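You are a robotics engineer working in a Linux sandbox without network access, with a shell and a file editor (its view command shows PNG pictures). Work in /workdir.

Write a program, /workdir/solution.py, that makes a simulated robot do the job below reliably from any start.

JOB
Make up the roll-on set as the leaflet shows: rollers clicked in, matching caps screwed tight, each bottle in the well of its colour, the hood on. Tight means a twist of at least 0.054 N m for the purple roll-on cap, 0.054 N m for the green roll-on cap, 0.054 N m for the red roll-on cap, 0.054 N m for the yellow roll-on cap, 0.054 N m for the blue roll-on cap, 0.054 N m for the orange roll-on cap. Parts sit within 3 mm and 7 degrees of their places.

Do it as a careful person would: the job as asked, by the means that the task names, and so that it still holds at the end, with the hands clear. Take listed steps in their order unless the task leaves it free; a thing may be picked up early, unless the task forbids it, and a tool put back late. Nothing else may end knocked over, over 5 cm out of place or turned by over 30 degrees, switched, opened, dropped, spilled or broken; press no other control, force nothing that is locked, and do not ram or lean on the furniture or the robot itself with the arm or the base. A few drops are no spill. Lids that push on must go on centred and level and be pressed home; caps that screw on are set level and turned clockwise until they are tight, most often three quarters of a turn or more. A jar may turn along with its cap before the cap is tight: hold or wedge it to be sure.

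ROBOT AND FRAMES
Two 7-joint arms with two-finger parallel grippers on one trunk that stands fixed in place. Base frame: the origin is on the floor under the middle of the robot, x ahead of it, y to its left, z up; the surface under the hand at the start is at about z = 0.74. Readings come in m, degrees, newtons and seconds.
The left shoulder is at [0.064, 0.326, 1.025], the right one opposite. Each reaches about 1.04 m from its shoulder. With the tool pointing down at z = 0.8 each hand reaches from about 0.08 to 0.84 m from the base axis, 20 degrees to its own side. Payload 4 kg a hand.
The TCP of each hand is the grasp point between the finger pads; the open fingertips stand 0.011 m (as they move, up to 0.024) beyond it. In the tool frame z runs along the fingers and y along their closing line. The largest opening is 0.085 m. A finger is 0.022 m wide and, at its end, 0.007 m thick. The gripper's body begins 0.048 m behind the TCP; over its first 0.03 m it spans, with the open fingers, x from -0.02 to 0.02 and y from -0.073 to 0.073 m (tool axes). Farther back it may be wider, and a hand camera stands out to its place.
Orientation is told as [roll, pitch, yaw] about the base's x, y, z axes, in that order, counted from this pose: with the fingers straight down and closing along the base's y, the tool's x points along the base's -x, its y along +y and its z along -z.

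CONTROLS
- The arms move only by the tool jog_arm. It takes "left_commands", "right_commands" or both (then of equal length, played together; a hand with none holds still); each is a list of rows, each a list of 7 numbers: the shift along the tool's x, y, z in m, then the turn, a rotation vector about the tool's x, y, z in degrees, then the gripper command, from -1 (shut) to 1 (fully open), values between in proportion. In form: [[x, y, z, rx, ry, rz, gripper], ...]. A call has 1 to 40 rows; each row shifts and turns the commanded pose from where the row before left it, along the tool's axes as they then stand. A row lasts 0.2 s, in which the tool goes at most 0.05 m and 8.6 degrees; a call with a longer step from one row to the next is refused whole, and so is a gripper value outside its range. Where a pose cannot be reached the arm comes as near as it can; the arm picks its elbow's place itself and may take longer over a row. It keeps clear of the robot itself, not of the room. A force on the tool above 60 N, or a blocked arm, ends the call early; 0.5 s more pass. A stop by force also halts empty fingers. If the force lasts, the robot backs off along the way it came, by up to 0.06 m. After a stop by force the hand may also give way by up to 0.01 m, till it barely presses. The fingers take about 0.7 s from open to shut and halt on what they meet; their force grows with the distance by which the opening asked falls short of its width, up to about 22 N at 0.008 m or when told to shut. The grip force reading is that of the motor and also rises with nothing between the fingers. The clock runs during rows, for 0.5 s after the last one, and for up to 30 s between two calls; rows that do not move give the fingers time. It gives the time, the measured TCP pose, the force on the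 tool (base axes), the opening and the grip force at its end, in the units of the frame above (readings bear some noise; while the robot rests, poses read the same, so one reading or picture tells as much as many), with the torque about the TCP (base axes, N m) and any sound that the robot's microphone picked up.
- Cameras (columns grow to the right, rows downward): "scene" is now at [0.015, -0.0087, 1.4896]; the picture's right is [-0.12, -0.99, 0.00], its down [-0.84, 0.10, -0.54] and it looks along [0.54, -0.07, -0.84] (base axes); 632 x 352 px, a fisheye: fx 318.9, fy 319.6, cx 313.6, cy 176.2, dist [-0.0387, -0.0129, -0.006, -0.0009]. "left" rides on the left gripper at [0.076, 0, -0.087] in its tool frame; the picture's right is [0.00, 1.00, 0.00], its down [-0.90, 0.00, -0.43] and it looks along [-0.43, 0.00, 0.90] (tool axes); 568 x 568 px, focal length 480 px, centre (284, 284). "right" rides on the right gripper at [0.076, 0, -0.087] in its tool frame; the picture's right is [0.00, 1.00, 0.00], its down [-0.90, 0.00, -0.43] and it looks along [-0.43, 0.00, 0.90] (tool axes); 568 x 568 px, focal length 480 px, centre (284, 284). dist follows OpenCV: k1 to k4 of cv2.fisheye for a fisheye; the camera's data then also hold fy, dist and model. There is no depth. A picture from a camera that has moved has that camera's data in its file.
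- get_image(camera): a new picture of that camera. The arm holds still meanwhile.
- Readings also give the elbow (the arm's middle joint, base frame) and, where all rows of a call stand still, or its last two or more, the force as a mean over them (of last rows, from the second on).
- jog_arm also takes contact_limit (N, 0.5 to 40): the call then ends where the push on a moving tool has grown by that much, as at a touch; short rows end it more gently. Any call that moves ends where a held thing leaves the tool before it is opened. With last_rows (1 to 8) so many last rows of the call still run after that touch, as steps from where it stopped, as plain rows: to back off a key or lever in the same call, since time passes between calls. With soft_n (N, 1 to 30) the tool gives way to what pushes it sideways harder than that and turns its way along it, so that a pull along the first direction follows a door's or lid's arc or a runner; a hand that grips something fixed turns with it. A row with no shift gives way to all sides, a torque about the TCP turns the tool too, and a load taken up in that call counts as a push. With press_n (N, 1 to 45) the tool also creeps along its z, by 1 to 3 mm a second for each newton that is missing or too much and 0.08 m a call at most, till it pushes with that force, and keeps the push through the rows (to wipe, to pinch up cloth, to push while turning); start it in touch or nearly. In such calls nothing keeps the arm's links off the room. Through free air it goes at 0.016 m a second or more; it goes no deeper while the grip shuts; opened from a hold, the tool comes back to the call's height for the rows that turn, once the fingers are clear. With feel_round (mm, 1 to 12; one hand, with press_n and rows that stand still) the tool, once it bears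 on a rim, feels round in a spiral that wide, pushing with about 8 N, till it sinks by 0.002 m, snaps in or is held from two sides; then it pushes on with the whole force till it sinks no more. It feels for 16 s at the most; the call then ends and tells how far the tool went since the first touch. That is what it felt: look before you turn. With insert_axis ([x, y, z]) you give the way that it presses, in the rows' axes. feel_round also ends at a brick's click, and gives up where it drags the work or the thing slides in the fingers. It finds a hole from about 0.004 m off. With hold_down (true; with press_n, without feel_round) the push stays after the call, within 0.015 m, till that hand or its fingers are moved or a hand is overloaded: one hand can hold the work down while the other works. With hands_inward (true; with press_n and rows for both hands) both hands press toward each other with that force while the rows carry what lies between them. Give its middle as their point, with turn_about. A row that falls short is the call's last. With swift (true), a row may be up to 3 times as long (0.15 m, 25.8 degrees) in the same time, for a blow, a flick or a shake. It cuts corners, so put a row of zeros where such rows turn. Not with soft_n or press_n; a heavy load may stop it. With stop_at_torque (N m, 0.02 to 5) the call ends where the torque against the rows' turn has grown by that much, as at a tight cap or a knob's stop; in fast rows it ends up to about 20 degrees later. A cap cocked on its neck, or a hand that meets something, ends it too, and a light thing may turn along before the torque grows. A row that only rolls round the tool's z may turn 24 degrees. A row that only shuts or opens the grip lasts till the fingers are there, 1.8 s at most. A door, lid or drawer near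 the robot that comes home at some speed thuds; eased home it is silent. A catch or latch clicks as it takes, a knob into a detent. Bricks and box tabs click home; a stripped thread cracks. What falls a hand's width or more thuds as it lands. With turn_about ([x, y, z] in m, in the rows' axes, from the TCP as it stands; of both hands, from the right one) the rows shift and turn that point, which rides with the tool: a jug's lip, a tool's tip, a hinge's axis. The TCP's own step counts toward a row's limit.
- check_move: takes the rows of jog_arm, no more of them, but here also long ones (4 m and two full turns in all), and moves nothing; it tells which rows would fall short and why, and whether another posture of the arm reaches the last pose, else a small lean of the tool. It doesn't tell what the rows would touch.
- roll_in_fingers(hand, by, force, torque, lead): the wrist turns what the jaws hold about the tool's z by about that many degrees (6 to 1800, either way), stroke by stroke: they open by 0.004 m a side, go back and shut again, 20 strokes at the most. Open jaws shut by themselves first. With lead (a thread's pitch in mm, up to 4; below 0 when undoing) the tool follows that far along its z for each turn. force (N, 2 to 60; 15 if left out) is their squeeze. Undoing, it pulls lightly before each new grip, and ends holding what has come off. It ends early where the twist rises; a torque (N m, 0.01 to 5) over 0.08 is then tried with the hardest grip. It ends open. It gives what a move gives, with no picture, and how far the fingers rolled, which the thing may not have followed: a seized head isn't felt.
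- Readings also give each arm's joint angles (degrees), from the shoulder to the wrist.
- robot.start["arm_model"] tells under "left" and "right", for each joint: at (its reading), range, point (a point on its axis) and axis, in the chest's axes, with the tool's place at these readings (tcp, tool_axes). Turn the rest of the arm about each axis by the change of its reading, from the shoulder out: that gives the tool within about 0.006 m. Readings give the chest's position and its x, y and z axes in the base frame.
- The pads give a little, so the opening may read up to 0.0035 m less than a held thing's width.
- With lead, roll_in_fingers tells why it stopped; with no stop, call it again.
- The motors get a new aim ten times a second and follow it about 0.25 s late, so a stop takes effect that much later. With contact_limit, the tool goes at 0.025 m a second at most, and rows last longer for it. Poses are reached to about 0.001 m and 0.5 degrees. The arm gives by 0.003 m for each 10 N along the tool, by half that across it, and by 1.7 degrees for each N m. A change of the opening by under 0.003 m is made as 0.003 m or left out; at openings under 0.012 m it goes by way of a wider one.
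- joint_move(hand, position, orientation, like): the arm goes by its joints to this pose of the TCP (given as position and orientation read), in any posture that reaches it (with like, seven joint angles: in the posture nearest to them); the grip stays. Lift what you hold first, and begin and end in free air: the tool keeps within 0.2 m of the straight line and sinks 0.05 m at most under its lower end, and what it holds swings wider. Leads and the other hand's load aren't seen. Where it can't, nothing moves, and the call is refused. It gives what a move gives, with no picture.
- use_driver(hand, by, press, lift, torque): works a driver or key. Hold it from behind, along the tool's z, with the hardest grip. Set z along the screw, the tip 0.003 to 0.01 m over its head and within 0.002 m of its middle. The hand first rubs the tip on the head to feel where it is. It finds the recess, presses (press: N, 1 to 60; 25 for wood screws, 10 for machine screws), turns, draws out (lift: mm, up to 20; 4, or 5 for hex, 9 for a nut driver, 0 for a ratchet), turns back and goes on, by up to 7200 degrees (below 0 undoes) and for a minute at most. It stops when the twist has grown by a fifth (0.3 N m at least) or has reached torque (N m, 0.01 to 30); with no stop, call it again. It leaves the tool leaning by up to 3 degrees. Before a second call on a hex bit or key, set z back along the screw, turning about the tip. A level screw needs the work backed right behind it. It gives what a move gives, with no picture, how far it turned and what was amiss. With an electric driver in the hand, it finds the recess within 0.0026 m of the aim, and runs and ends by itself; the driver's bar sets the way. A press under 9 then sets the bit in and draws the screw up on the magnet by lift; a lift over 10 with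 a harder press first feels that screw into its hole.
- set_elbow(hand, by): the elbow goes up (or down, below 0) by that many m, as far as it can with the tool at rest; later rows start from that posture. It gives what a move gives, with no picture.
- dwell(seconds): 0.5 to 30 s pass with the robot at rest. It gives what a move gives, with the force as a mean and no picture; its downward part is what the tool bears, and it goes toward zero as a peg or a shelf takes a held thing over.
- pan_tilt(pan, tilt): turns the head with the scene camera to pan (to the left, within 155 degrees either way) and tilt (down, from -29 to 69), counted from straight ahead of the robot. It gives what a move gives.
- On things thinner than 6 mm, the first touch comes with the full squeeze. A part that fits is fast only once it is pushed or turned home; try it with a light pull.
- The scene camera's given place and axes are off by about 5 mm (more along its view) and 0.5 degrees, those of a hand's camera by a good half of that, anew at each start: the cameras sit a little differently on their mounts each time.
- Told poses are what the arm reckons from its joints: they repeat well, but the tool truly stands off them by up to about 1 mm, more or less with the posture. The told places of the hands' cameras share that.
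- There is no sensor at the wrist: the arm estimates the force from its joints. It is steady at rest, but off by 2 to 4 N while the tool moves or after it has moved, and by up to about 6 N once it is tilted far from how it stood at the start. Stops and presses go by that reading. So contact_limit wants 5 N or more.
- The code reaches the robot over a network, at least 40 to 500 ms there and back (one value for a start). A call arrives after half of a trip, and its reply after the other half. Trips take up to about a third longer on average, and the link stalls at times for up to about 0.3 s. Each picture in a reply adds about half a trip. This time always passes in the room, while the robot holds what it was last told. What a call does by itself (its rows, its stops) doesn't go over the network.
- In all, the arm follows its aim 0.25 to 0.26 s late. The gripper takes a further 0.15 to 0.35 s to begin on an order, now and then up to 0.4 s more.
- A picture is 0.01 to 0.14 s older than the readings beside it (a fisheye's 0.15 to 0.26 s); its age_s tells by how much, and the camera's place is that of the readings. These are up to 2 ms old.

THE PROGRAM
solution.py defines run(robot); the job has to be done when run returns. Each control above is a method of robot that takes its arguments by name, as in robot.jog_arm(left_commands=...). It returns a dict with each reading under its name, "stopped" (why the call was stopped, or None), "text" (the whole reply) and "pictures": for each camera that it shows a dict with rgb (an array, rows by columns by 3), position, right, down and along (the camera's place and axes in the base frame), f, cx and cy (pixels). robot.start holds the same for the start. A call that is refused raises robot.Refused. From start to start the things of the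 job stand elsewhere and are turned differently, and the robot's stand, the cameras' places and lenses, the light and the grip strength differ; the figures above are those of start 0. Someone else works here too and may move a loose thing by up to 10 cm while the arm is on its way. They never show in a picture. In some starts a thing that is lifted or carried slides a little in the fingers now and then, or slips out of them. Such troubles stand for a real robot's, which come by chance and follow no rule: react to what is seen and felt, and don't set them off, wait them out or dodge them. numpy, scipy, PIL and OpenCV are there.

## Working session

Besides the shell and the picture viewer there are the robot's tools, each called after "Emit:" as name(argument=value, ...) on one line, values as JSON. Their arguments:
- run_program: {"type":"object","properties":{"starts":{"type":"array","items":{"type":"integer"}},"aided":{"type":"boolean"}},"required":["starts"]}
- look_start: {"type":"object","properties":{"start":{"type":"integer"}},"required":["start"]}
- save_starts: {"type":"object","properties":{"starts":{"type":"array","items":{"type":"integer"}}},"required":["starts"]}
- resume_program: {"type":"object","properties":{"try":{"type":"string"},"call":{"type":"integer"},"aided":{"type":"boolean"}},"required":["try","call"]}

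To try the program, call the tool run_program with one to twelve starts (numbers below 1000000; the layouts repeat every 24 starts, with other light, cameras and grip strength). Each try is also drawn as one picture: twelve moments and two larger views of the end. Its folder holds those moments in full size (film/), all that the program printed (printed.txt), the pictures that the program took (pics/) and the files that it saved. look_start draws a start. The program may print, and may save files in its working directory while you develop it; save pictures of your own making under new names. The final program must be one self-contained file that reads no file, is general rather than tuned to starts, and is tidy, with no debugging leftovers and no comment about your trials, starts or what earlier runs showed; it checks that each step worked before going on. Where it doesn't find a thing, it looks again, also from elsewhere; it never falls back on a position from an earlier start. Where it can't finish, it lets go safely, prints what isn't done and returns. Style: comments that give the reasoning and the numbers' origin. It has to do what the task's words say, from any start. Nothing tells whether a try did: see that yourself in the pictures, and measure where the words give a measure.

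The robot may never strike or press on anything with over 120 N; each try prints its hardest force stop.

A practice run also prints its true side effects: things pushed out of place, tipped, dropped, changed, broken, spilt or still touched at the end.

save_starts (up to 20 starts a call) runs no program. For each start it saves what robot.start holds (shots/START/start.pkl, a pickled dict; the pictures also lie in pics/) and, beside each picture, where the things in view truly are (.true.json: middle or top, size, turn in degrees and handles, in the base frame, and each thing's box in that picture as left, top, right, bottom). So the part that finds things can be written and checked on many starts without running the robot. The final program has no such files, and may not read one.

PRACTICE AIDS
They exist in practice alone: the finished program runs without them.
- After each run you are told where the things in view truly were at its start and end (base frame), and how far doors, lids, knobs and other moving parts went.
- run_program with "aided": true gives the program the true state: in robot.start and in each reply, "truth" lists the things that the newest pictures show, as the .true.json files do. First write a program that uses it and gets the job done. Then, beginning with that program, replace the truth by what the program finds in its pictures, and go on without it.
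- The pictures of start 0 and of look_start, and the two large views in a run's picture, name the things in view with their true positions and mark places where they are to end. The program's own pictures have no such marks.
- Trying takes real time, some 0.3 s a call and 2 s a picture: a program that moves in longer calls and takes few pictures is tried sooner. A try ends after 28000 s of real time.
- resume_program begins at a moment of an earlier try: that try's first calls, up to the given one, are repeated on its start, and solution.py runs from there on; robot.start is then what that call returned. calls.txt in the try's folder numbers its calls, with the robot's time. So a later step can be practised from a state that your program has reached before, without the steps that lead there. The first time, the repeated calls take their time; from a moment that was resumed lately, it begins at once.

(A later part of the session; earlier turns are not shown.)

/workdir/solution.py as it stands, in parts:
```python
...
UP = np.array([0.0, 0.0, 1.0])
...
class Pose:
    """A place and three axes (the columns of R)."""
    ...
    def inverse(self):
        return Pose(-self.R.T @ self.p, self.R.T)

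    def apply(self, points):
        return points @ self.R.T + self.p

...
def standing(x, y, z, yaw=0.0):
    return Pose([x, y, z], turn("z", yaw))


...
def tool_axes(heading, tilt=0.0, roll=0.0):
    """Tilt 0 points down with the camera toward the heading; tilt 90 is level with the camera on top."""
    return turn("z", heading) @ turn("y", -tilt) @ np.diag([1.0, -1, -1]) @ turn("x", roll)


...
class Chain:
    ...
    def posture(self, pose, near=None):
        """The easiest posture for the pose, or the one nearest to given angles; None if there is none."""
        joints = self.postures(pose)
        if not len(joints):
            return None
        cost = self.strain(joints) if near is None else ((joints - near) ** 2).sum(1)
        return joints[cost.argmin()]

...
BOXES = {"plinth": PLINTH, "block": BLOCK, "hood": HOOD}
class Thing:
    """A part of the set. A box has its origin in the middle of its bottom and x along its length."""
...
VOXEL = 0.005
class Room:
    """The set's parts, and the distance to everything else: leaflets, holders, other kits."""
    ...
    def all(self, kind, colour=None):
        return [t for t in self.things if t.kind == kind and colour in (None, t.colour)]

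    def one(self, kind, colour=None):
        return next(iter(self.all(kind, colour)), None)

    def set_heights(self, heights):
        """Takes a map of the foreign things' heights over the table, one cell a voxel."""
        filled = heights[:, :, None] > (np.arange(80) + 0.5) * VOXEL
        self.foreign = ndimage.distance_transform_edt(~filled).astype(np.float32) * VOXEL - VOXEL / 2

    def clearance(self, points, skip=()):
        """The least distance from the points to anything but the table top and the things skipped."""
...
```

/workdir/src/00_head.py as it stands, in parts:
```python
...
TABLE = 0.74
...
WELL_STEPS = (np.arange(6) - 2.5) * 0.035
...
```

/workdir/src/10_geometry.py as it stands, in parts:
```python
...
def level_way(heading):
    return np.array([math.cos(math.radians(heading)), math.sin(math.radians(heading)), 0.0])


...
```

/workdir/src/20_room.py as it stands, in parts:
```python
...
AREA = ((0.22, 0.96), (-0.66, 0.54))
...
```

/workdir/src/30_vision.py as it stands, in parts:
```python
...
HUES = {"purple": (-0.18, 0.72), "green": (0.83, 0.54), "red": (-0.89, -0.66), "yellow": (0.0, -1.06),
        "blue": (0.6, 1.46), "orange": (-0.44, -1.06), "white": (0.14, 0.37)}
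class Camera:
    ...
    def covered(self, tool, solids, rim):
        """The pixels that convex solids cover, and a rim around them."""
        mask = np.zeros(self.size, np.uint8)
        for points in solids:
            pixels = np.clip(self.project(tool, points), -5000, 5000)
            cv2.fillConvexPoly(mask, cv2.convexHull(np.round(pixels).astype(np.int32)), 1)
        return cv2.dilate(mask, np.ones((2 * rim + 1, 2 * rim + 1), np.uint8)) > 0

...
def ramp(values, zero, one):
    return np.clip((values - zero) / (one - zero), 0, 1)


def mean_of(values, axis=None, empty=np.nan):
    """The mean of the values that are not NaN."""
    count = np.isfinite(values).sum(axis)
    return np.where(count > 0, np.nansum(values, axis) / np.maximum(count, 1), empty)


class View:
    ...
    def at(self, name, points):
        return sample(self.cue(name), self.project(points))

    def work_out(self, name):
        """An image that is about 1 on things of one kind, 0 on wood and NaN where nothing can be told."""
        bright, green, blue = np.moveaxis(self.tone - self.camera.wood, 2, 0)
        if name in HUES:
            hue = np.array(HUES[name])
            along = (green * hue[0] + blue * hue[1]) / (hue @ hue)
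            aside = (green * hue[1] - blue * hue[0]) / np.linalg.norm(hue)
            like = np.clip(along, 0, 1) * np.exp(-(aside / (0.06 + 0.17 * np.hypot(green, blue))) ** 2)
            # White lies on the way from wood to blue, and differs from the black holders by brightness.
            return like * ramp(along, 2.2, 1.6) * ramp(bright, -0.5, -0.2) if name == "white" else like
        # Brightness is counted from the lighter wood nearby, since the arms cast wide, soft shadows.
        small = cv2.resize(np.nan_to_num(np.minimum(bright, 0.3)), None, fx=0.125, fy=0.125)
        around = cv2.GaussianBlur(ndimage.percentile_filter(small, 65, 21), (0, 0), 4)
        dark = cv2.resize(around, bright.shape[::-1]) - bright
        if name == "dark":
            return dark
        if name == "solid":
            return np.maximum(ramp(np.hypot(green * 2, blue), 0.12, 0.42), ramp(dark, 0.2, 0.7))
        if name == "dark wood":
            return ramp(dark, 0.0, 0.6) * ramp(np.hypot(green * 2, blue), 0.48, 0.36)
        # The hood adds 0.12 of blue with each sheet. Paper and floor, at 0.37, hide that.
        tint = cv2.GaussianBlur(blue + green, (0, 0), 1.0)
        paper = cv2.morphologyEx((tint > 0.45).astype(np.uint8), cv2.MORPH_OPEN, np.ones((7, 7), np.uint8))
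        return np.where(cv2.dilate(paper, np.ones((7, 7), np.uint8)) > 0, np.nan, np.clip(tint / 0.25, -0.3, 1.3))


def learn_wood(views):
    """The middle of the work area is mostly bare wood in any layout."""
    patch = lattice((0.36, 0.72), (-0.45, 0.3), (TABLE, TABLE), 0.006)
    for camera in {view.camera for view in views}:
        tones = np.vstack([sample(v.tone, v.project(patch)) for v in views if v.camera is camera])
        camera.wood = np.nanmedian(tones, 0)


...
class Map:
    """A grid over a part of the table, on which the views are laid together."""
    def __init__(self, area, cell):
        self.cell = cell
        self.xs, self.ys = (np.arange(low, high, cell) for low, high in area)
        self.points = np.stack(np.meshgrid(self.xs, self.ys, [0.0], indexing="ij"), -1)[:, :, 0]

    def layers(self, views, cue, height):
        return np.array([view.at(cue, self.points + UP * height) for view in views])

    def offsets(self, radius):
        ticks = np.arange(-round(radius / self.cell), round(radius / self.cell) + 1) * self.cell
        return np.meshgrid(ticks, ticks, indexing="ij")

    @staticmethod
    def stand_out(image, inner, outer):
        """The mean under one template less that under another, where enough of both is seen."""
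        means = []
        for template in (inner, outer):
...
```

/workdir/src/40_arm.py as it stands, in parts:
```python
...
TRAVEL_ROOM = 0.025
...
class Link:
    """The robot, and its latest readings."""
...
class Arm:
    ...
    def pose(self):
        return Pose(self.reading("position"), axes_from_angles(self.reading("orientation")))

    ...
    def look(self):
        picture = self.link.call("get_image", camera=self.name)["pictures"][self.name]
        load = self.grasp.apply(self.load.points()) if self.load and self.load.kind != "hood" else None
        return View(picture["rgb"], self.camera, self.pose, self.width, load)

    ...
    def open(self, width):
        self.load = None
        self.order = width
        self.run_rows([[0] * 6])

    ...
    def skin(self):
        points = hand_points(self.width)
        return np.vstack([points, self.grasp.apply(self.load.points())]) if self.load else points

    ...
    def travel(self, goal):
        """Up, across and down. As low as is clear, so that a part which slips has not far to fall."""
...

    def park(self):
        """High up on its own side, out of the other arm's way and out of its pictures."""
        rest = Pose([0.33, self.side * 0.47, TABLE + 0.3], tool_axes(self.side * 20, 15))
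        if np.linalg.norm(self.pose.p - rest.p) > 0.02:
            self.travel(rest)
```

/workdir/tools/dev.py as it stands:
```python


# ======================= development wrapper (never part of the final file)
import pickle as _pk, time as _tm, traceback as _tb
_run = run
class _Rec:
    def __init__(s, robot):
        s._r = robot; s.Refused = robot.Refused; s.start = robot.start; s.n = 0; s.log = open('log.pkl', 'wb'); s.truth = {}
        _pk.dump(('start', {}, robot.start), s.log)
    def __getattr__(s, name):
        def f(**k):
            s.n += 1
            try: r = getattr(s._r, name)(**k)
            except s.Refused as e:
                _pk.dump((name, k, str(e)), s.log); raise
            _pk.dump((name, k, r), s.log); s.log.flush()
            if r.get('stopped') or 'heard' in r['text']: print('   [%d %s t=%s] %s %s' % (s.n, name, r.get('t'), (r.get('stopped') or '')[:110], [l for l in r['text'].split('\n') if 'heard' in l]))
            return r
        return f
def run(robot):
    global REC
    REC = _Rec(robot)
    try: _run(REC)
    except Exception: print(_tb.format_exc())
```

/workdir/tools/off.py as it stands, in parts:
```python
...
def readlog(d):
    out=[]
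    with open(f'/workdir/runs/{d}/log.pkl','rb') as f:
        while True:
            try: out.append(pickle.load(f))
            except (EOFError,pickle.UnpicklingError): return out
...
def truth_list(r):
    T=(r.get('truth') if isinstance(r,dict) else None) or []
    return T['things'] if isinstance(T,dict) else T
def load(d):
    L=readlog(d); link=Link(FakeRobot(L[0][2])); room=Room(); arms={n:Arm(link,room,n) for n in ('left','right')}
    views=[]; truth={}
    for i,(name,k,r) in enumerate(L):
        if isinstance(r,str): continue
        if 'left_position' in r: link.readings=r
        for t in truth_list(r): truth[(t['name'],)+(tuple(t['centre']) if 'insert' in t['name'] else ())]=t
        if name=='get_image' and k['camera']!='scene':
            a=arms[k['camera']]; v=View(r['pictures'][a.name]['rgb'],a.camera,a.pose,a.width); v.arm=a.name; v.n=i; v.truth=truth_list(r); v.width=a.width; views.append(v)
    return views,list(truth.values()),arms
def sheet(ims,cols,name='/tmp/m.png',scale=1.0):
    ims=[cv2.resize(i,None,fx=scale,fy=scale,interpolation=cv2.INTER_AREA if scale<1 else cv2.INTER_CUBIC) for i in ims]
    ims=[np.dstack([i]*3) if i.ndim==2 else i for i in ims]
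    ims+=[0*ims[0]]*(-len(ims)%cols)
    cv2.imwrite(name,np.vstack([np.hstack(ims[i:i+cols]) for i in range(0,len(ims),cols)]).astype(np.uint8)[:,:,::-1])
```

View /workdir/start0/pics/000_scene.png

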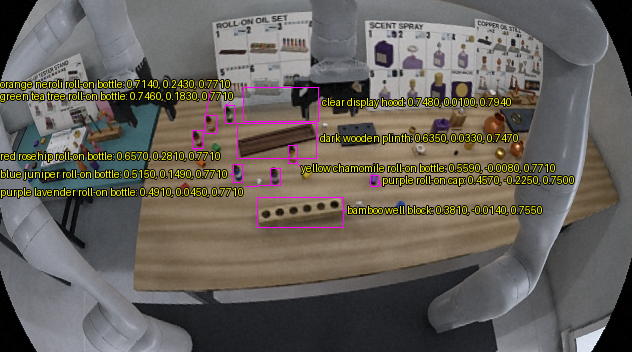

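```bash
cd /workdir && ls shots shots/0 shots/0/pics; python3 -c "
import json
print(json.dumps(json.load(open('shots/0/pics/000_scene.true.json')))[:2500])"; ls runs/015_start0 runs/015_start0/pics | head -40
```

```text
shots:
0
1
10
11
2
3
4
5
6
7
8
9

shots/0:
pics
start.pkl

shots/0/pics:
000_left.json
000_left.png
000_left.true.json
000_right.json
000_right.png
000_right.true.json
000_scene.json
000_scene.png
000_scene.true.json
{"time_s": 0.0, "things": [{"name": "dark wooden plinth", "centre": [0.635, 0.033, 0.747], "size": [0.236, 0.06, 0.014], "yaw": -80.0, "tilt": 0, "foot_top_z": [0.74, 0.754], "box": [237, 123, 316, 158]}, {"name": "bamboo well block", "centre": [0.381, -0.014, 0.755], "size": [0.216, 0.038, 0.03], "yaw": 92.0, "tilt": 0, "foot_top_z": [0.74, 0.77], "box": [257, 197, 343, 227]}, {"name": "purple lavender roll-on bottle", "centre": [0.491, 0.045, 0.771], "size": [0.02, 0.02, 0.062], "yaw": -160.0, "tilt": 0, "foot_top_z": [0.74, 0.802], "box": [270, 168, 280, 185]}, {"name": "green tea tree roll-on bottle", "centre": [0.746, 0.183, 0.771], "size": [0.02, 0.02, 0.062], "yaw": 131.0, "tilt": 0, "foot_top_z": [0.74, 0.802], "box": [225, 105, 234, 123]}, {"name": "red rosehip roll-on bottle", "centre": [0.657, 0.281, 0.771], "size": [0.02, 0.02, 0.062], "yaw": -136.0, "tilt": 0, "foot_top_z": [0.74, 0.802], "box": [192, 130, 203, 148]}, {"name": "yellow chamomile roll-on bottle", "centre": [0.559, -0.008, 0.771], "size": [0.02, 0.02, 0.062], "yaw": -81.0, "tilt": 0, "foot_top_z": [0.74, 0.802], "box": [288, 145, 297, 163]}, {"name": "blue juniper roll-on bottle", "centre": [0.515, 0.149, 0.771], "size": [0.02, 0.02, 0.062], "yaw": 110.0, "tilt": 0, "foot_top_z": [0.74, 0.802], "box": [233, 164, 242, 182]}, {"name": "orange neroli roll-on bottle",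 "centre": [0.714, 0.243, 0.771], "size": [0.02, 0.02, 0.062], "yaw": 38.0, "tilt": 0, "foot_top_z": [0.74, 0.802], "box": [205, 115, 216, 133]}, {"name": "clear display hood", "centre": [0.748, 0.01, 0.794], "size": [0.224, 0.046, 0.108], "yaw": -94.0, "tilt": 0, "foot_top_z": [0.74, 0.848], "box": [243, 87, 318, 121]}, {"name": "white roller insert", "centre": [0.764, -0.155, 0.747], "size": [0.013, 0.013, 0.019], "yaw": 47.0, "tilt": 90, "foot_top_z": [0.738, 0.755]}, {"name": "white roller insert", "centre": [0.674, -0.119, 0.746], "size": [0.013, 0.013, 0.019], "yaw": -174.0, "tilt": 90, "foot_top_z": [0.74, 0.753]}, {"name": "white roller insert", "centre": [0.609, -0.114, 0.746], "size": [0.013, 0.013, 0.019], "yaw": 29.0, "tilt": 90, "foot_top_z": [0.74, 0.753]}, {"name": "white roller insert", "centre": [0.39, -0.17, 0.746], "size": [0.013, 0.013, 0.019], "yaw": 80.0, "tilt": 90, "foot_top_z": [0.74, 0.753]}, {"name": "white roller insert", "centre": [0.784, -0.239, 0.746], "size": [0.013, 0.013, 0.019], "yaw": 87.0, "tilt": 90, "foot_top_z": [0.74, 0.753]}, {"name": "white roller insert", "centre": [0.493, 0.09
runs/015_start0:
calls.txt
film
film.png
log.pkl
pics
printed.txt
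solution.py

runs/015_start0/pics:
000_left.json
000_left.png
000_right.json
000_right.png
000_scene.json
000_scene.png
011_left.json
011_left.png
019_left.json
019_left.png
024_left.json
024_left.png
028_left.json
028_left.png
031_left.json
031_left.png
035_left.json
035_left.png
043_right.json
043_right.png
050_right.json
050_right.png
054_right.json
054_right.png
059_right.json
059_right.png
063_right.json
063_right.png
066_right.json
066_right.png
```

```bash
cd /workdir && sed -i 's/v.arm=a.name;/v.arm=a.name; v.rgb=r["pictures"][a.name]["rgb"];/' tools/off.py && cat > /tmp/s.py <<'E'
exec(open('/workdir/tools/off.py').read())
V,T,A=load(sys.argv[1])
idx=[5,4,3,13,12,11,10,0,1,2,9,8,7,6]
order=[5,4,3,10,11,12,13,0,1,2,9,8,7,6]
sheet([V[i].rgb for i in order],7,scale=0.5)
for t in T: print(t['name'],t['centre'],t['yaw'],t['tilt'])
E
python3 /tmp/s.py 015_start6 | head -0
```

```text
Exception ignored on flushing sys.stdout:
BrokenPipeError: [Errno 32] Broken pipe
```

View /tmp/m.png

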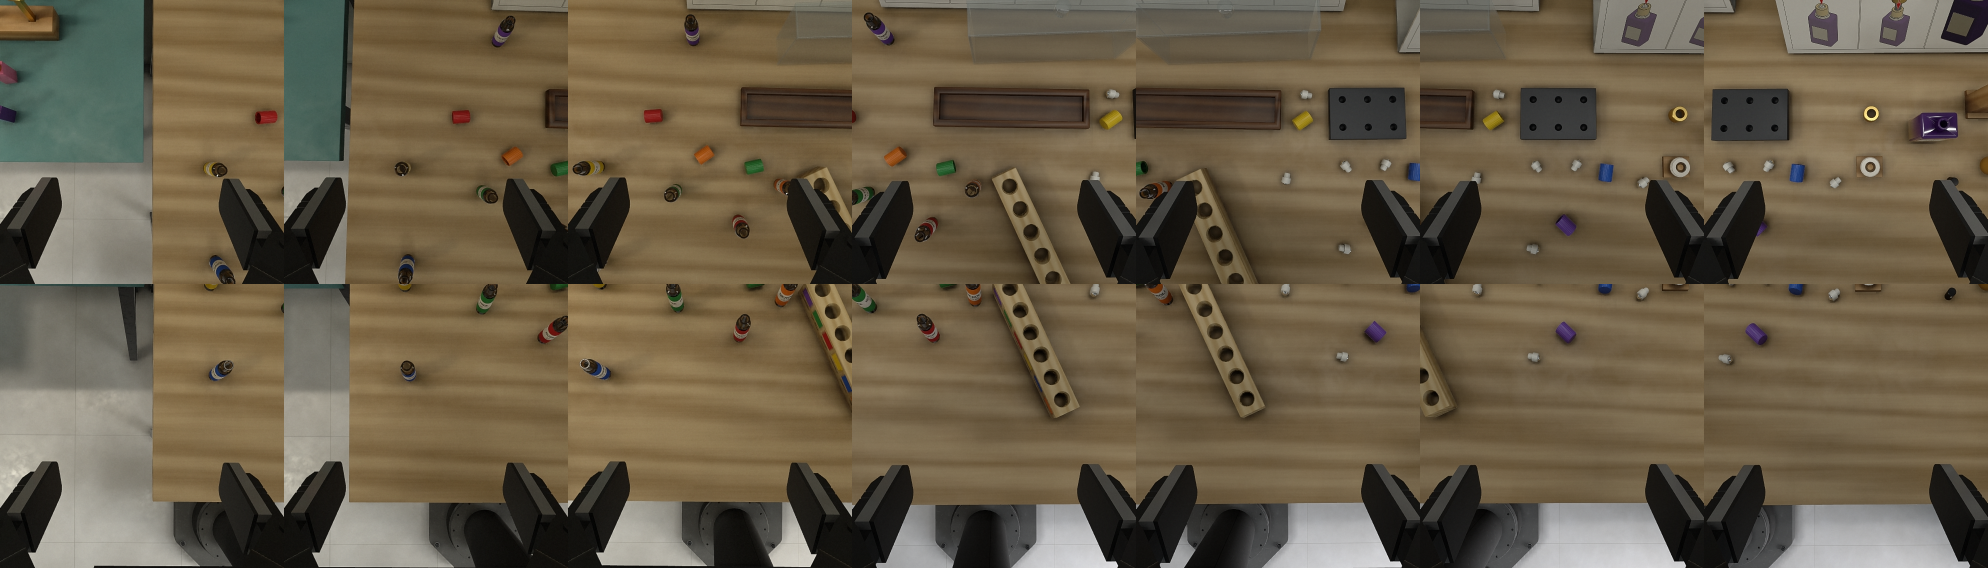

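```bash
cd /workdir && cat > /tmp/r.py <<'E'
exec(open('/workdir/tools/off.py').read())
for s in range(12):
    L=readlog(f'015_start{s}'); T={}
    for name,k,r in L:
        for t in truth_list(r): T[t['name']]=t
    g=lambda k:[t for n,t in T.items() if k in n][0]
    p,b,h=g('plinth'),g('well block'),g('hood')
    worst=0
    for w in WELL_STEPS:
        q=np.array(p['centre'][:2])+level_way(p['yaw'])[:2]*w
        worst=max(worst,min(np.linalg.norm(q-[0.064,s_*0.326]) for s_ in(1,-1)))
    print(s,'plinth',p['centre'][:2],p['yaw'],'worst well %.3f'%worst,'block',b['centre'][:2],b['yaw'],'hood',h['centre'][:2],h['yaw'],set(t['centre'][2] for t in (p,)))
print(sorted(set(T)))
E
python3 /tmp/r.py; cat tools/cal1.py
```

```text
0 plinth [0.635, 0.033] -80.0 worst well 0.656 block [0.381, -0.014] 92.0 hood [0.748, 0.01] -94.0 {0.747}
1 plinth [0.7, -0.075] -92.0 worst well 0.712 block [0.576, 0.002] 89.0 hood [0.789, -0.021] -90.0 {0.747}
2 plinth [0.675, -0.04] -90.0 worst well 0.687 block [0.605, 0.019] -91.0 hood [0.765, -0.054] -100.0 {0.747}
3 plinth [0.641, -0.084] -79.0 worst well 0.647 block [0.539, -0.087] -87.0 hood [0.75, -0.08] -93.0 {0.747}
4 plinth [0.605, -0.086] -88.0 worst well 0.628 block [0.395, -0.168] 2.0 hood [0.744, -0.092] -87.0 {0.747}
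5 plinth [0.629, 0.002] -90.0 worst well 0.645 block [0.426, 0.034] 175.0 hood [0.736, -0.02] -81.0 {0.747}
6 plinth [0.734, -0.067] -91.0 worst well 0.740 block [0.539, -0.098] -155.0 hood [0.832, -0.12] -88.0 {0.747}
7 plinth [0.625, 0.01] -90.0 worst well 0.645 block [0.45, -0.048] -167.0 hood [0.752, 0.058] -88.0 {0.747}
8 plinth [0.689, 0.025] -96.0 worst well 0.700 block [0.604, 0.002] -93.0 hood [0.782, -0.012] -87.0 {0.747}
9 plinth [0.626, -0.159] -87.0 worst well 0.613 block [0.475, 0.045] 176.0 hood [0.407, -0.252] -87.0 {0.747}
10 plinth [0.625, -0.09] -90.0 worst well 0.648 block [0.525, -0.09] -90.0 hood [0.735, -0.09] -90.0 {0.747}
11 plinth [0.672, -0.123] -93.0 worst well 0.678 block [0.582, -0.193] 83.0 hood [0.762, -0.135] -86.0 {0.747}
['bamboo well block', 'blue juniper roll-on bottle', 'blue roll-on cap', 'clear display hood', 'dark wooden plinth', 'green roll-on cap', 'green tea tree roll-on bottle', 'leaflet', 'orange neroli roll-on bottle', 'orange roll-on cap', 'purple lavender roll-on bottle', 'purple roll-on cap', 'purple tester lipstick', 'red roll-on cap', 'red rosehip roll-on bottle', 'roller holder', 'white roller insert', 'yellow chamomile roll-on bottle', 'yellow roll-on cap']
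import pickle,sys,numpy as np,glob,cv2
sys.path.insert(0,'tools')
from base import *
from scipy.optimize import least_squares
from scipy.ndimage import map_coordinates, gaussian_filter
np.set_printoptions(precision=3,suppress=True,linewidth=170)
def cam(p): return np.array(p['position']),np.array([p['right'],p['down'],p['along']]).T
def proj(c,C,X,f=480.4,k=0,cc=(283.5,283.5)):
    q=(X-c)@C; x=q[...,:2]/q[...,2:]; return x*(1+k*(x**2).sum(-1,keepdims=True))*f+cc
def back(c,C,uv,z):
    d=np.c_[(np.atleast_2d(uv)-283.5)/480.4,np.ones(len(np.atleast_2d(uv)))]@C.T
    return c+d*((z-c[2])/d[:,2:])
def hole(g,c,C,X):
    X=X.copy()
    a=np.linspace(0,2*np.pi,36,endpoint=False); U=np.c_[np.cos(a),np.sin(a),0*a]
    o=np.mgrid[-12:12.1:0.25,-12:12.1:0.25].reshape(2,-1).T/1000
    uv=proj(c,C,X+np.c_[o,0*o[:,0]]); v=map_coordinates(g,uv[:,::-1].T,order=1,mode='nearest').reshape(97,97)
    v=gaussian_filter(v,12); X[:2]+=o[np.argmin(v)]
    for it in range(3):
        rr=np.arange(2.5,7.5,0.05)/1000
        P=X+U[:,None]*rr[None,:,None]; uv=proj(c,C,P)
        v=map_coordinates(g,[uv[...,1],uv[...,0]],order=1,mode='nearest')
        d=gaussian_filter(v,(0,4),order=(0,1)); r=rr[np.argmax(d,1)]
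        s=least_squares(lambda x:(r-x[2]-U[:,:2]@x[:2])*1000,[0,0,0.005],loss='soft_l1',f_scale=0.1)
        X[:2]+=s.x[:2]
    return proj(c,C,X),s.x[2],np.median(abs(s.fun))
if __name__=='__main__':
  H0=np.array([[x,y,0.753] for x in (0.603,0.645) for y in (-0.253,-0.215,-0.177)])
  D=[]
  for f in sorted(glob.glob('runs/004_start0/c*.pkl'))[:14]:
    p,r,_=pickle.load(open(f,'rb')); c,C=cam(p)
    R=rpy(*r['right_orientation']); t=np.array(r['right_position'])
    g=np.log(p['rgb'].astype(float).mean(2)+10)
    o=[hole(g,c,C,X) for X in H0]
    D.append((c,C,t,R,np.array([x[0] for x in o])))
    print(f[-7:],np.array([x[1] for x in o])*1000,np.array([x[2] for x in o]))
  M=np.array([[0,-0.9026,-0.4305],[1,0,0],[0,-0.4305,0.9026]]);m=np.array([0.076,0,-0.087])
  for model in 'AB':
   for intr in (0,1):
    def res(x):
        out=[]
        H=H0+np.c_[x[6:18].reshape(6,2),np.full(6,x[18])]/1000
        for c,C,t,R,uv in D:
            if model=='B': c=t+R@m; C=R@M
            Rt=C@M.T
            out.append(proj(c+Rt@x[:3]/1000,Rt@Rot.from_rotvec(np.radians(x[3:6])).as_matrix()@M,H,480.4+x[19]*intr,x[20]*intr,283.5+x[21:23]*intr)-uv)
        return np.array(out).ravel()
    s=least_squares(res,np.zeros(23)); print(model,intr,'rms',np.sqrt(np.mean(s.fun**2)),s.x[:6],s.x[18:]); print(s.fun.reshape(-1,6,2).mean(1).T)
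    print((H0[:,:2]*1000+s.x[6:18].reshape(6,2)).T)
```

```bash
cd /workdir && cat > /tmp/s.py <<'E'
exec(open('/workdir/tools/off.py').read())
ims=[]
for d in sys.argv[1:]:
    V,T,A=load(d); learn_wood(V); g=Map(AREA,0.003)
    for cue,h,f in (('dark wood',0.014,lambda l:mean_of(l,0)),('dark',0.03,lambda l:mean_of(l,0)),('tint',0,np.fmin.reduce),('tint',0.094,np.fmin.reduce)):
        im=f(g.layers(V,cue,TABLE+h))[::-1,::-1]
        o=np.dstack([np.clip(np.nan_to_num(im)*255,0,255)]*3); o[np.isnan(im)]=(60,0,90); ims.append(o)
sheet(ims,4,scale=1.2)
E
python3 /tmp/s.py 015_start6 015_start0 015_start9 015_start3
```

```text
(no output)
```

View /tmp/m.png

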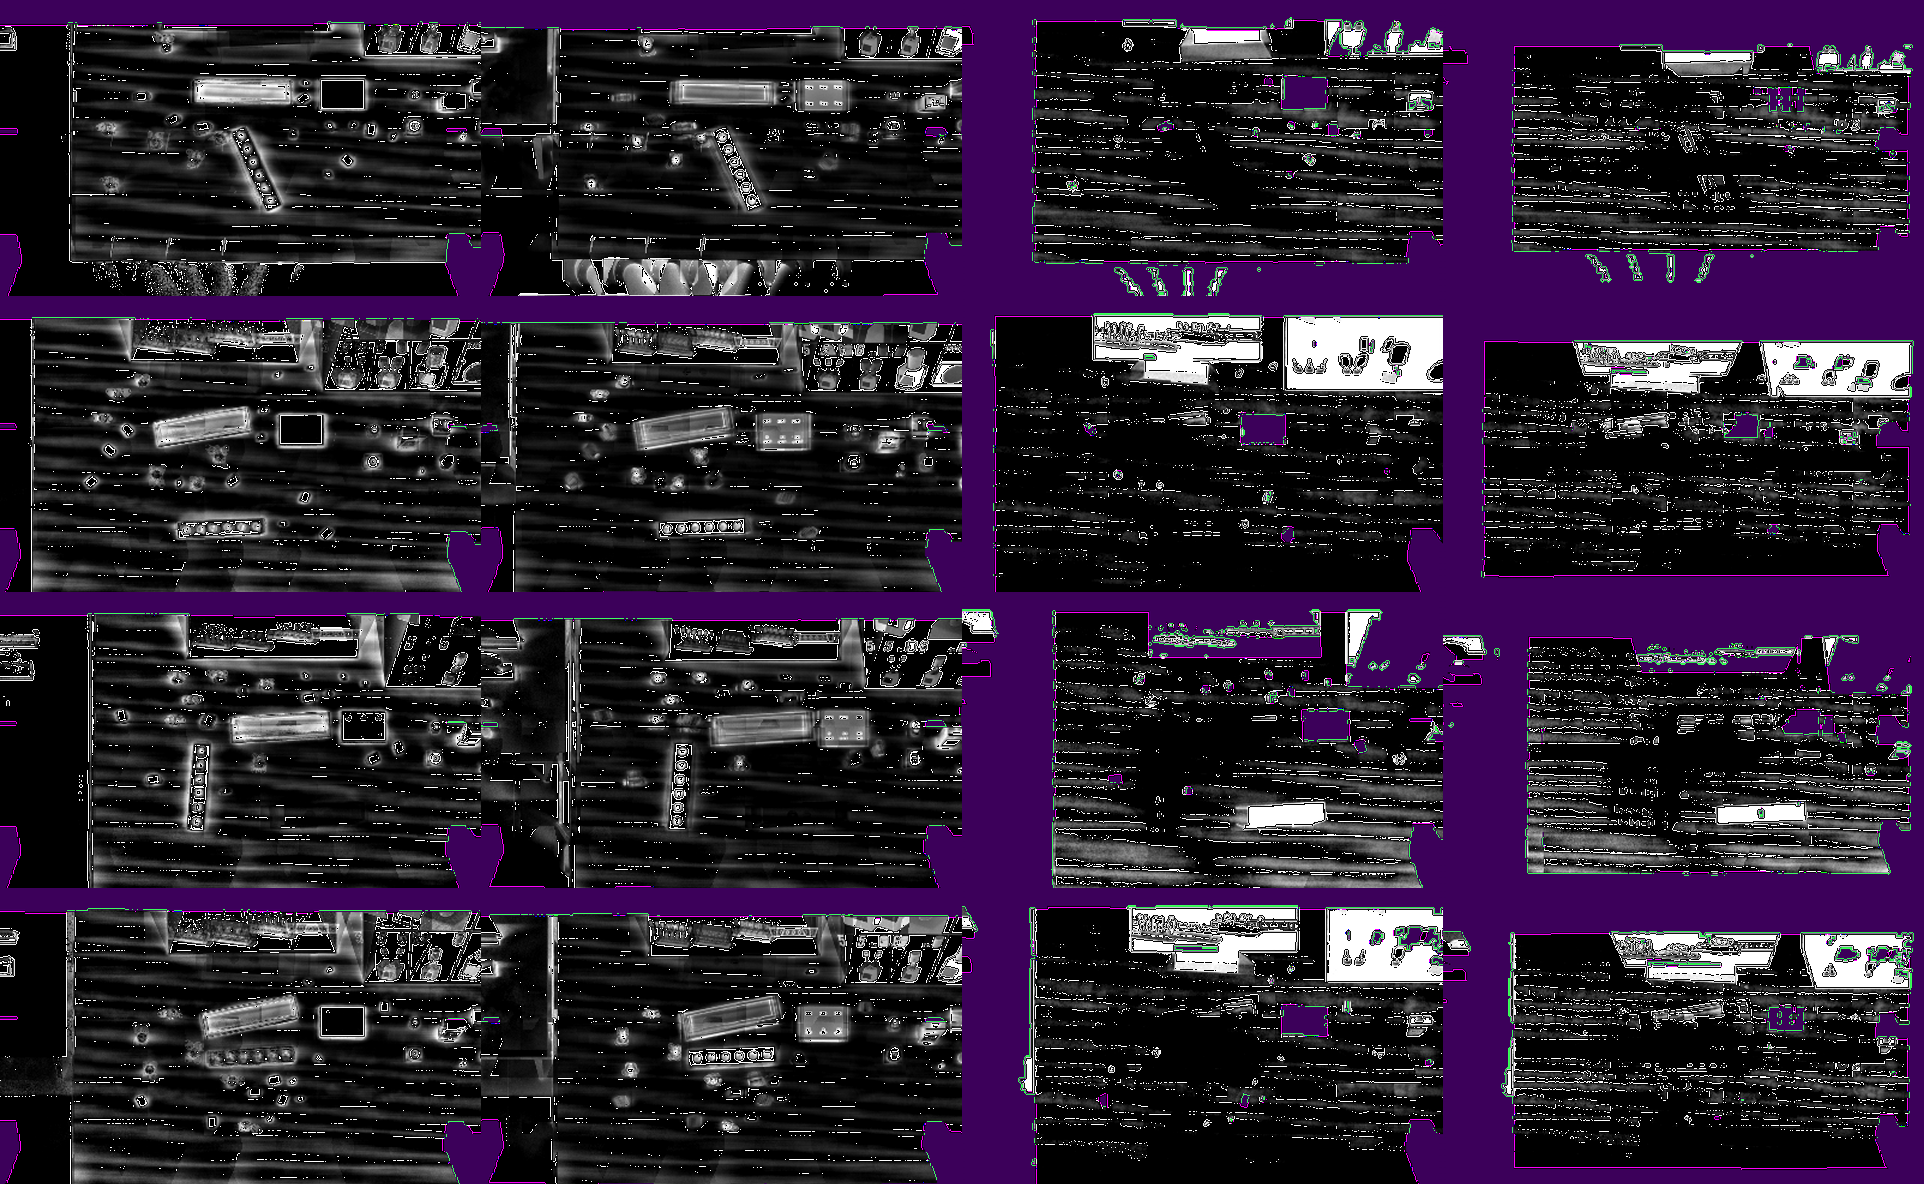

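```bash
cd /workdir && python3 - <<'E'
import re
p='src/30_vision.py'; s=open(p).read()
s=s.replace('''        if name in HUES:
            hue''','''        if name == "bare":
            return ramp(np.hypot(green * 2, blue), 0.24, 0.2) * ramp(bright, -1.3, -1.2)
        if name == "black":
            return ramp(np.hypot(green - HUES["white"][0], blue - HUES["white"][1]), 0.2, 0.15) * ramp(bright, -0.15, -0.2)
        if name in HUES:
            hue''')
s=s.replace('''        self.points = np.stack(np.meshgrid(self.xs, self.ys, [0.0], indexing="ij"), -1)[:, :, 0]

    def layers(self, views, cue, height):
        return np.array([view.at(cue, self.points + UP * height) for view in views])
''','''        self.points = np.stack(np.meshgrid(self.xs, self.ys, [0.0], indexing="ij"), -1)[:, :, 0]

    def lay(self, view, image, height):
        """The view's image as it falls on a level plane at this height."""
        seen, camera = (view.tool @ view.camera.mount).inverse(), view.camera
        lens = np.array([[camera.focal, 0, camera.centre[0]], [0, camera.focal, camera.centre[1]], UP])
        plane = np.c_[seen.R[:, 1] * self.cell, seen.R[:, 0] * self.cell, seen.apply(self.points[0, 0] + UP * height)]
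        return cv2.warpPerspective(image, lens @ plane, (len(self.ys), len(self.xs)),
                                   flags=cv2.INTER_LINEAR | cv2.WARP_INVERSE_MAP, borderValue=np.nan)

    def layers(self, views, cue, height):
        return np.array([self.lay(view, view.cue(cue), height) for view in views])
''')
s+='''

def table_cells(views):
    """Which cells of the room's map lie on the table: its bare wood, and all that is behind that."""
    grid = Map(AREA, VOXEL)
    bare = ndimage.binary_opening(mean_of(grid.layers(views, "bare", TABLE), 0, 0.0) > 0.6, iterations=2)
    labels, _ = ndimage.label(bare)
    cells = np.argwhere(labels == np.bincount(labels[bare]).argmax())[:, ::-1]
    table = np.zeros(bare.shape, np.uint8)
    cv2.fillConvexPoly(table, cv2.convexHull(np.r_[cells, cells + [0, len(grid.xs)]].astype(np.int32)), 1)
    return table > 0


def foreign_heights(views, things):
    """How high anything but the set's parts may stand on each cell: a ray that ends on bare wood met nothing."""
    grid = Map(AREA, VOXEL)
    small = [thing.pose.apply(thing.points()) for thing in things if thing.kind != "hood"]
    free = [np.where(view.camera.covered(view.tool, small, 5), np.float32(1), view.cue("bare")) for view in views]
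    free = [cv2.erode(np.nan_to_num(image), np.ones((5, 5), np.uint8)) for image in free]
    filled = table_cells(views)
    heights = np.zeros(filled.shape)
    for height in np.arange(0.5, 40) * VOXEL:
        for view, image in zip(views, free):
            filled &= ~(grid.lay(view, image, TABLE + height) > 0.5)
        heights += filled * VOXEL
    # What is left at 0.2 m is a leaflet. It leans back by 20 degrees from its foot and is 0.27 m high.
    depth = np.zeros(len(grid.ys))
    for row, tall in enumerate(filled):
        depth = (depth + VOXEL) * tall
        heights[row, tall] = np.minimum(0.01 + depth[tall] / math.tan(math.radians(18)), 0.28)
    # Rays pass a wide, flat thing too steeply to show that it is flat. The black roller holder is one.
    black = ndimage.binary_opening(mean_of(grid.layers(views, "black", TABLE + 0.014), 0, 0.0) > 0.6, iterations=2)
    holder = ndimage.binary_dilation(ndimage.binary_fill_holes(black), iterations=3) & ~filled
    heights[holder] = np.minimum(heights[holder], 0.015)
    return heights
'''
open(p,'w').write(s)
p='src/40_arm.py'; s=open(p).read()
s=s.replace('''    def park(self):''','''    def viewpoint(self, target, heading, tilt, distance):
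        """The pose that has the target in the middle of the picture. At a tilt of 25 the camera looks straight down."""
        axes = tool_axes(heading, tilt)
        return Pose(target - axes @ self.camera.mount.apply(UP * distance), axes)

    def can_hover(self, pose):
        points = pose.apply(self.skin())
        return (self.chain.posture(pose) is not None
                and min(points[:, 2].min() - TABLE, self.room.clearance(points, [self.load])) > TRAVEL_ROOM + 0.005)

    def park(self):''')
open(p,'w').write(s)
E
cat > tools/collect.py <<'E'
def survey(arms):
    views=[]
    for a in arms.values():
        ys=[0.36,0.22,0.08] if a.side>0 else [-0.46,-0.32,-0.18,-0.04]
        for x,y in [(0.46,y) for y in ys]+[(0.66,y) for y in ys[::-1]]:
            R=tool_axes(0,25.5 if x<0.5 else 36); a.travel(Pose(np.array([x,y,TABLE+0.38])-R@a.camera.mount.p,R)); views.append(a.look())
        a.park()
    return views
def run(robot):
    link=Link(robot); room=Room(); arms={n:Arm(link,room,n) for n in ('left','right')}
    for a in arms.values(): a.park()
    V=survey(arms); learn_wood(V)
    T={}
    with open('log.pkl','rb') as f:
        while True:
            try: n,k,r=_pk.load(f)
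            except EOFError: break
            tr=r.get('truth') or []
            for t in (tr['things'] if isinstance(tr,dict) else tr): T[(t['name'],)+(tuple(t['centre']) if 'insert' in t['name'] else ())]=t
    for t in T.values():
        n=t['name']; c=np.array(t['centre'])
        for k,key in (('plinth','plinth'),('block','well block'),('hood','hood')):
            if key in n: room.things.append(Thing(k,standing(c[0],c[1],TABLE,t['yaw'])))
        if 'roll-on bottle' in n: room.things.append(Thing('bottle',standing(c[0],c[1],TABLE),n.split()[0]))
        if 'roll-on cap' in n: room.things.append(Thing('cap',standing(c[0],c[1],TABLE),n.split()[0])); room.things[-1].t=t
        if 'insert' in n: room.things.append(Thing('roller',standing(c[0],c[1],TABLE+0.007))); room.things[-1].t=t
    room.set_heights(foreign_heights(V,room.things))
    def go(a,target,options,tag):
        for h,t,d in options:
            p=a.viewpoint(target,h,t,d)
            if a.can_hover(p):
                try: a.travel(p)
                except Trouble as e: print(tag,e); continue
                a.look(); print('VIEW',REC.n,tag,a.name,round(h),t,d); return
        print('none',tag,a.name)
    for a in arms.values():
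        b=room.one('block')
        for q in range(4):
            go(a,b.pose.p+UP*0.03,[(b.pose.yaw+90*q+dh,t,0.21) for dh in (0,20,-20) for t in (0,12,25,38,50)],'block')
        for kind in ('plinth','hood'):
            th=room.one(kind)
            if (th.pose.p[1]>0)==(a.side>0):
                top=th.pose.p+UP*BOXES[kind][2]
                for dx in (0,-0.06):
                    go(a,top+[dx,0,0],[(0,t,0.25) for t in (25,32,40,48,55)],kind)
                for h in (90,-90): go(a,top,[(h+dh,t,0.25) for dh in (0,-h/4,-h/2) for t in (25,35,15,45,5)],kind)
        for th in room.all('cap')+room.all('roller')[:3]:
            if (th.pose.p[1]>0)==(a.side>0):
                c=np.array(th.t['centre'])
                for h in (0,180)[:2 if th.kind=='cap' else 1]:
                    go(a,c,[(h+dh,t,0.18) for dh in (0,) for t in (0,12,25,38)] if 0 else [(th.t['yaw']+90+h,t,0.18) for t in (0,-10,10,-20,50,60)],str(th))
        a.park()
E
cat src/*.py tools/collect.py tools/dev.py > solution.py
cat > /tmp/s.py <<'E'
exec(open('/workdir/tools/off.py').read())
ims=[]
def things_of(T):
    out=[]
    for t in T:
        n=t['name']; c=np.array(t['centre'])
        for k,key in (('plinth','plinth'),('block','well block'),('hood','hood')):
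            if key in n: out.append(Thing(k,standing(c[0],c[1],TABLE,t['yaw'])))
        if 'roll-on bottle' in n: out.append(Thing('bottle',standing(c[0],c[1],TABLE),n.split()[0]))
        if 'roll-on cap' in n: out.append(Thing('cap',standing(c[0],c[1],TABLE),n.split()[0]))
        if 'insert' in n: out.append(Thing('roller',standing(c[0],c[1],TABLE+0.007)))
    return out
for d in sys.argv[1:]:
    V,T,A=load(d); V=V[:14]; learn_wood(V); t0=time.time(); H=foreign_heights(V,things_of(T)); print(time.time()-t0)
    g=Map(AREA,VOXEL)
    ims.append(np.nan_to_num(np.dstack([np.nanmedian([g.lay(v,v.rgb[...,c].astype(np.float32)+0*v.tone[...,0],TABLE) for v in V],0) for c in range(3)]))[::-1,::-1].astype(np.uint8))
    o=cv2.applyColorMap(np.clip(H/0.15*255,0,255).astype(np.uint8),cv2.COLORMAP_JET)[...,::-1].copy(); o[H==0]=0; o[~table_cells(V)]=80; ims.append(o[::-1,::-1])
sheet(ims,4,scale=2)
E
python3 /tmp/s.py 015_start{0,1,3,5,6,9} 2>&1 | grep -v Warn
```

```text
  ims.append(np.nan_to_num(np.dstack([np.nanmedian([g.lay(v,v.rgb[...,c].astype(np.float32)+0*v.tone[...,0],TABLE) for v in V],0) for c in range(3)]))[::-1,::-1].astype(np.uint8))
0.9997861385345459
0.4996960163116455
0.4976060390472412
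0.49777960777282715
0.5061295032501221
0.49387264251708984
```

View /tmp/m.png

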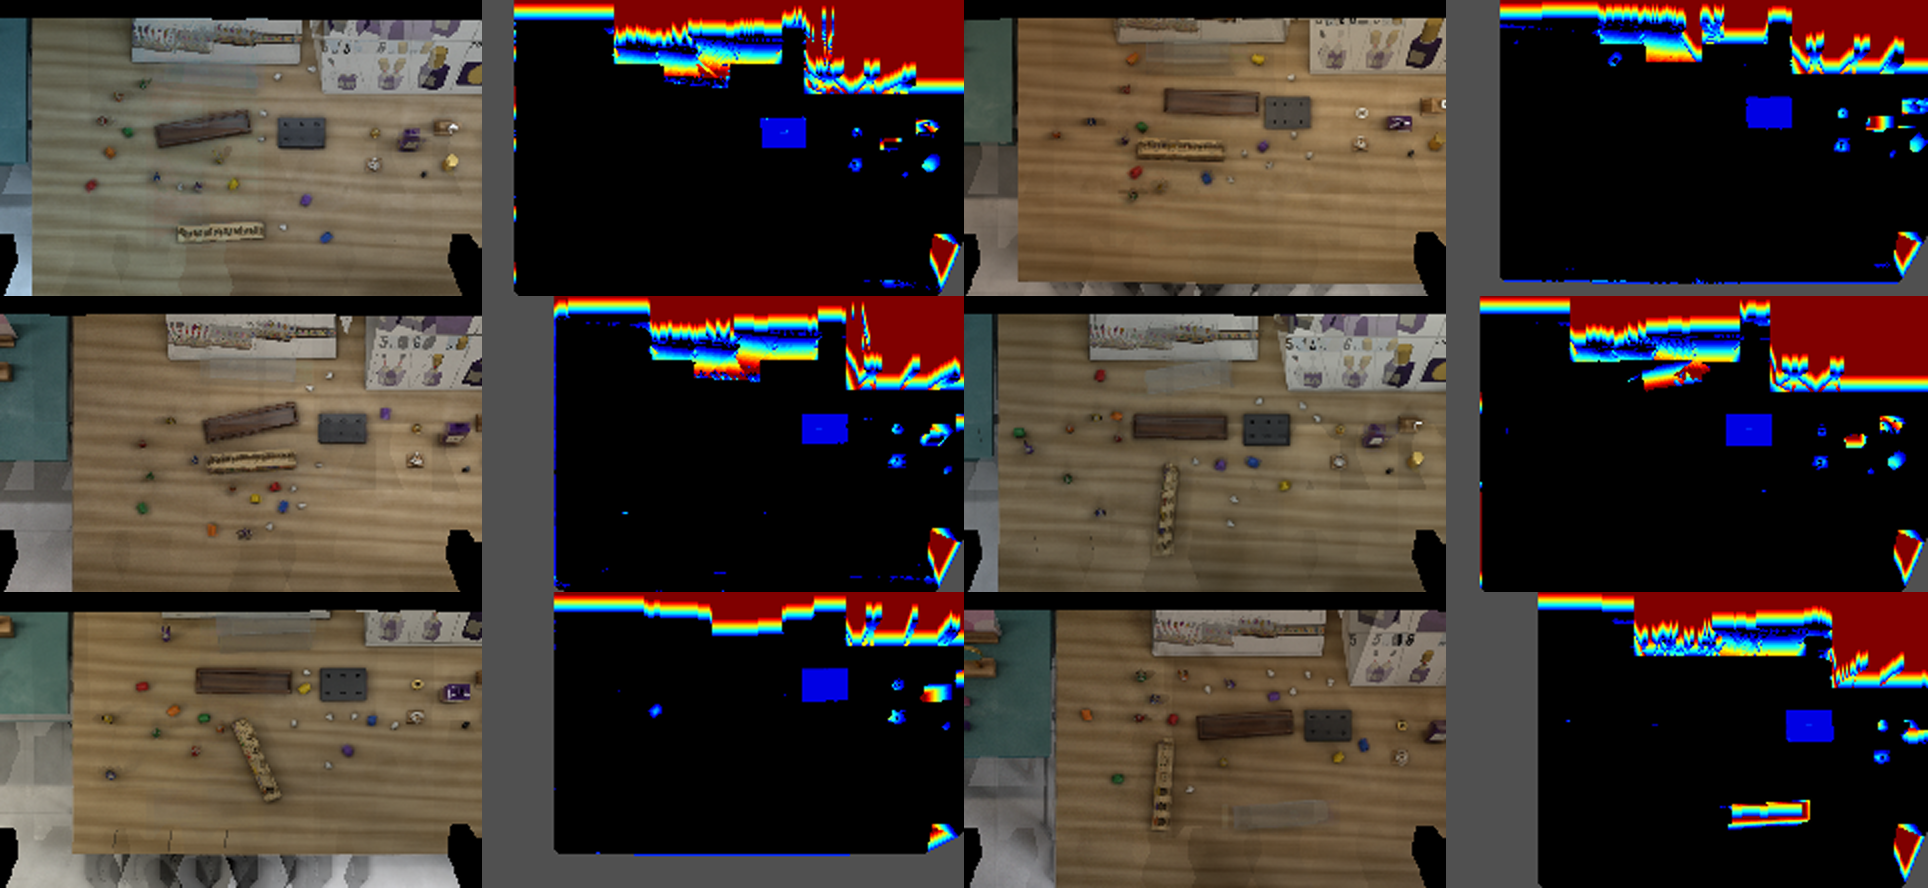

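```bash
cd /workdir && python3 - <<'E'
p='src/30_vision.py'; s=open(p).read()
s=s[:s.index('def foreign_heights')]+'''def foreign_heights(views, things):
    """How high anything but the set's parts may stand on each cell: a ray that ends on bare wood met nothing."""
    grid = Map(AREA, VOXEL)
    parts = [thing.pose.apply(thing.points()) for thing in things]
    free = [np.where(view.camera.covered(view.tool, parts, 6), np.float32(1), view.cue("bare")) for view in views]
    free = [cv2.erode(np.nan_to_num(image), np.ones((5, 5), np.uint8)) for image in free]
    filled = ndimage.binary_erosion(table_cells(views), iterations=2, border_value=1)
    levels = []
    for height in np.arange(0.5, 30) * VOXEL:
        for view, image in zip(views, free):
            filled = filled & ~(grid.lay(view, image, TABLE + height) > 0.5)
        levels.append(filled)
    seen = np.isfinite(grid.layers(views, "bare", TABLE)).any(0)
    heights = np.sum(levels, 0) * VOXEL * seen
    # Rays pass a wide, flat thing too steeply to show that it is flat. The black roller holder is one.
    black = ndimage.binary_opening(mean_of(grid.layers(views, "black", TABLE + 0.014), 0, 0.0) > 0.6, iterations=2)
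    holder = ndimage.binary_dilation(ndimage.binary_fill_holes(black), iterations=3)
    heights[holder] = np.minimum(heights[holder], 0.015)
    # What reaches the map's far edge is a leaflet: 0.27 m high, leaning back from its foot by 20 degrees.
    # A gap as long as the hood is closed, since the hood hides the foot.
    labels, _ = ndimage.label(ndimage.binary_opening(levels[0], np.ones((5, 9)), border_value=1))
    leaflets = np.isin(labels, labels[-1]) & (labels > 0)
    leaflets = ndimage.grey_closing(leaflets, (1, round(0.3 / VOXEL)), mode="nearest")
    depth = np.cumsum(np.maximum.accumulate(leaflets, 0), 0) * VOXEL
    return np.where(depth > 0, np.minimum(0.01 + depth / math.tan(math.radians(20)), 0.27), heights)
'''
open(p,'w').write(s)
E
cat src/*.py tools/collect.py tools/dev.py > solution.py
python3 /tmp/s.py 015_start{0,1,3,5,6,9} 2>&1 | grep -v -i -e Warn -e append
```

```text
0.8412003517150879
0.440518856048584
0.4478759765625
0.48756861686706543
0.44649386405944824
0.4313011169433594
```

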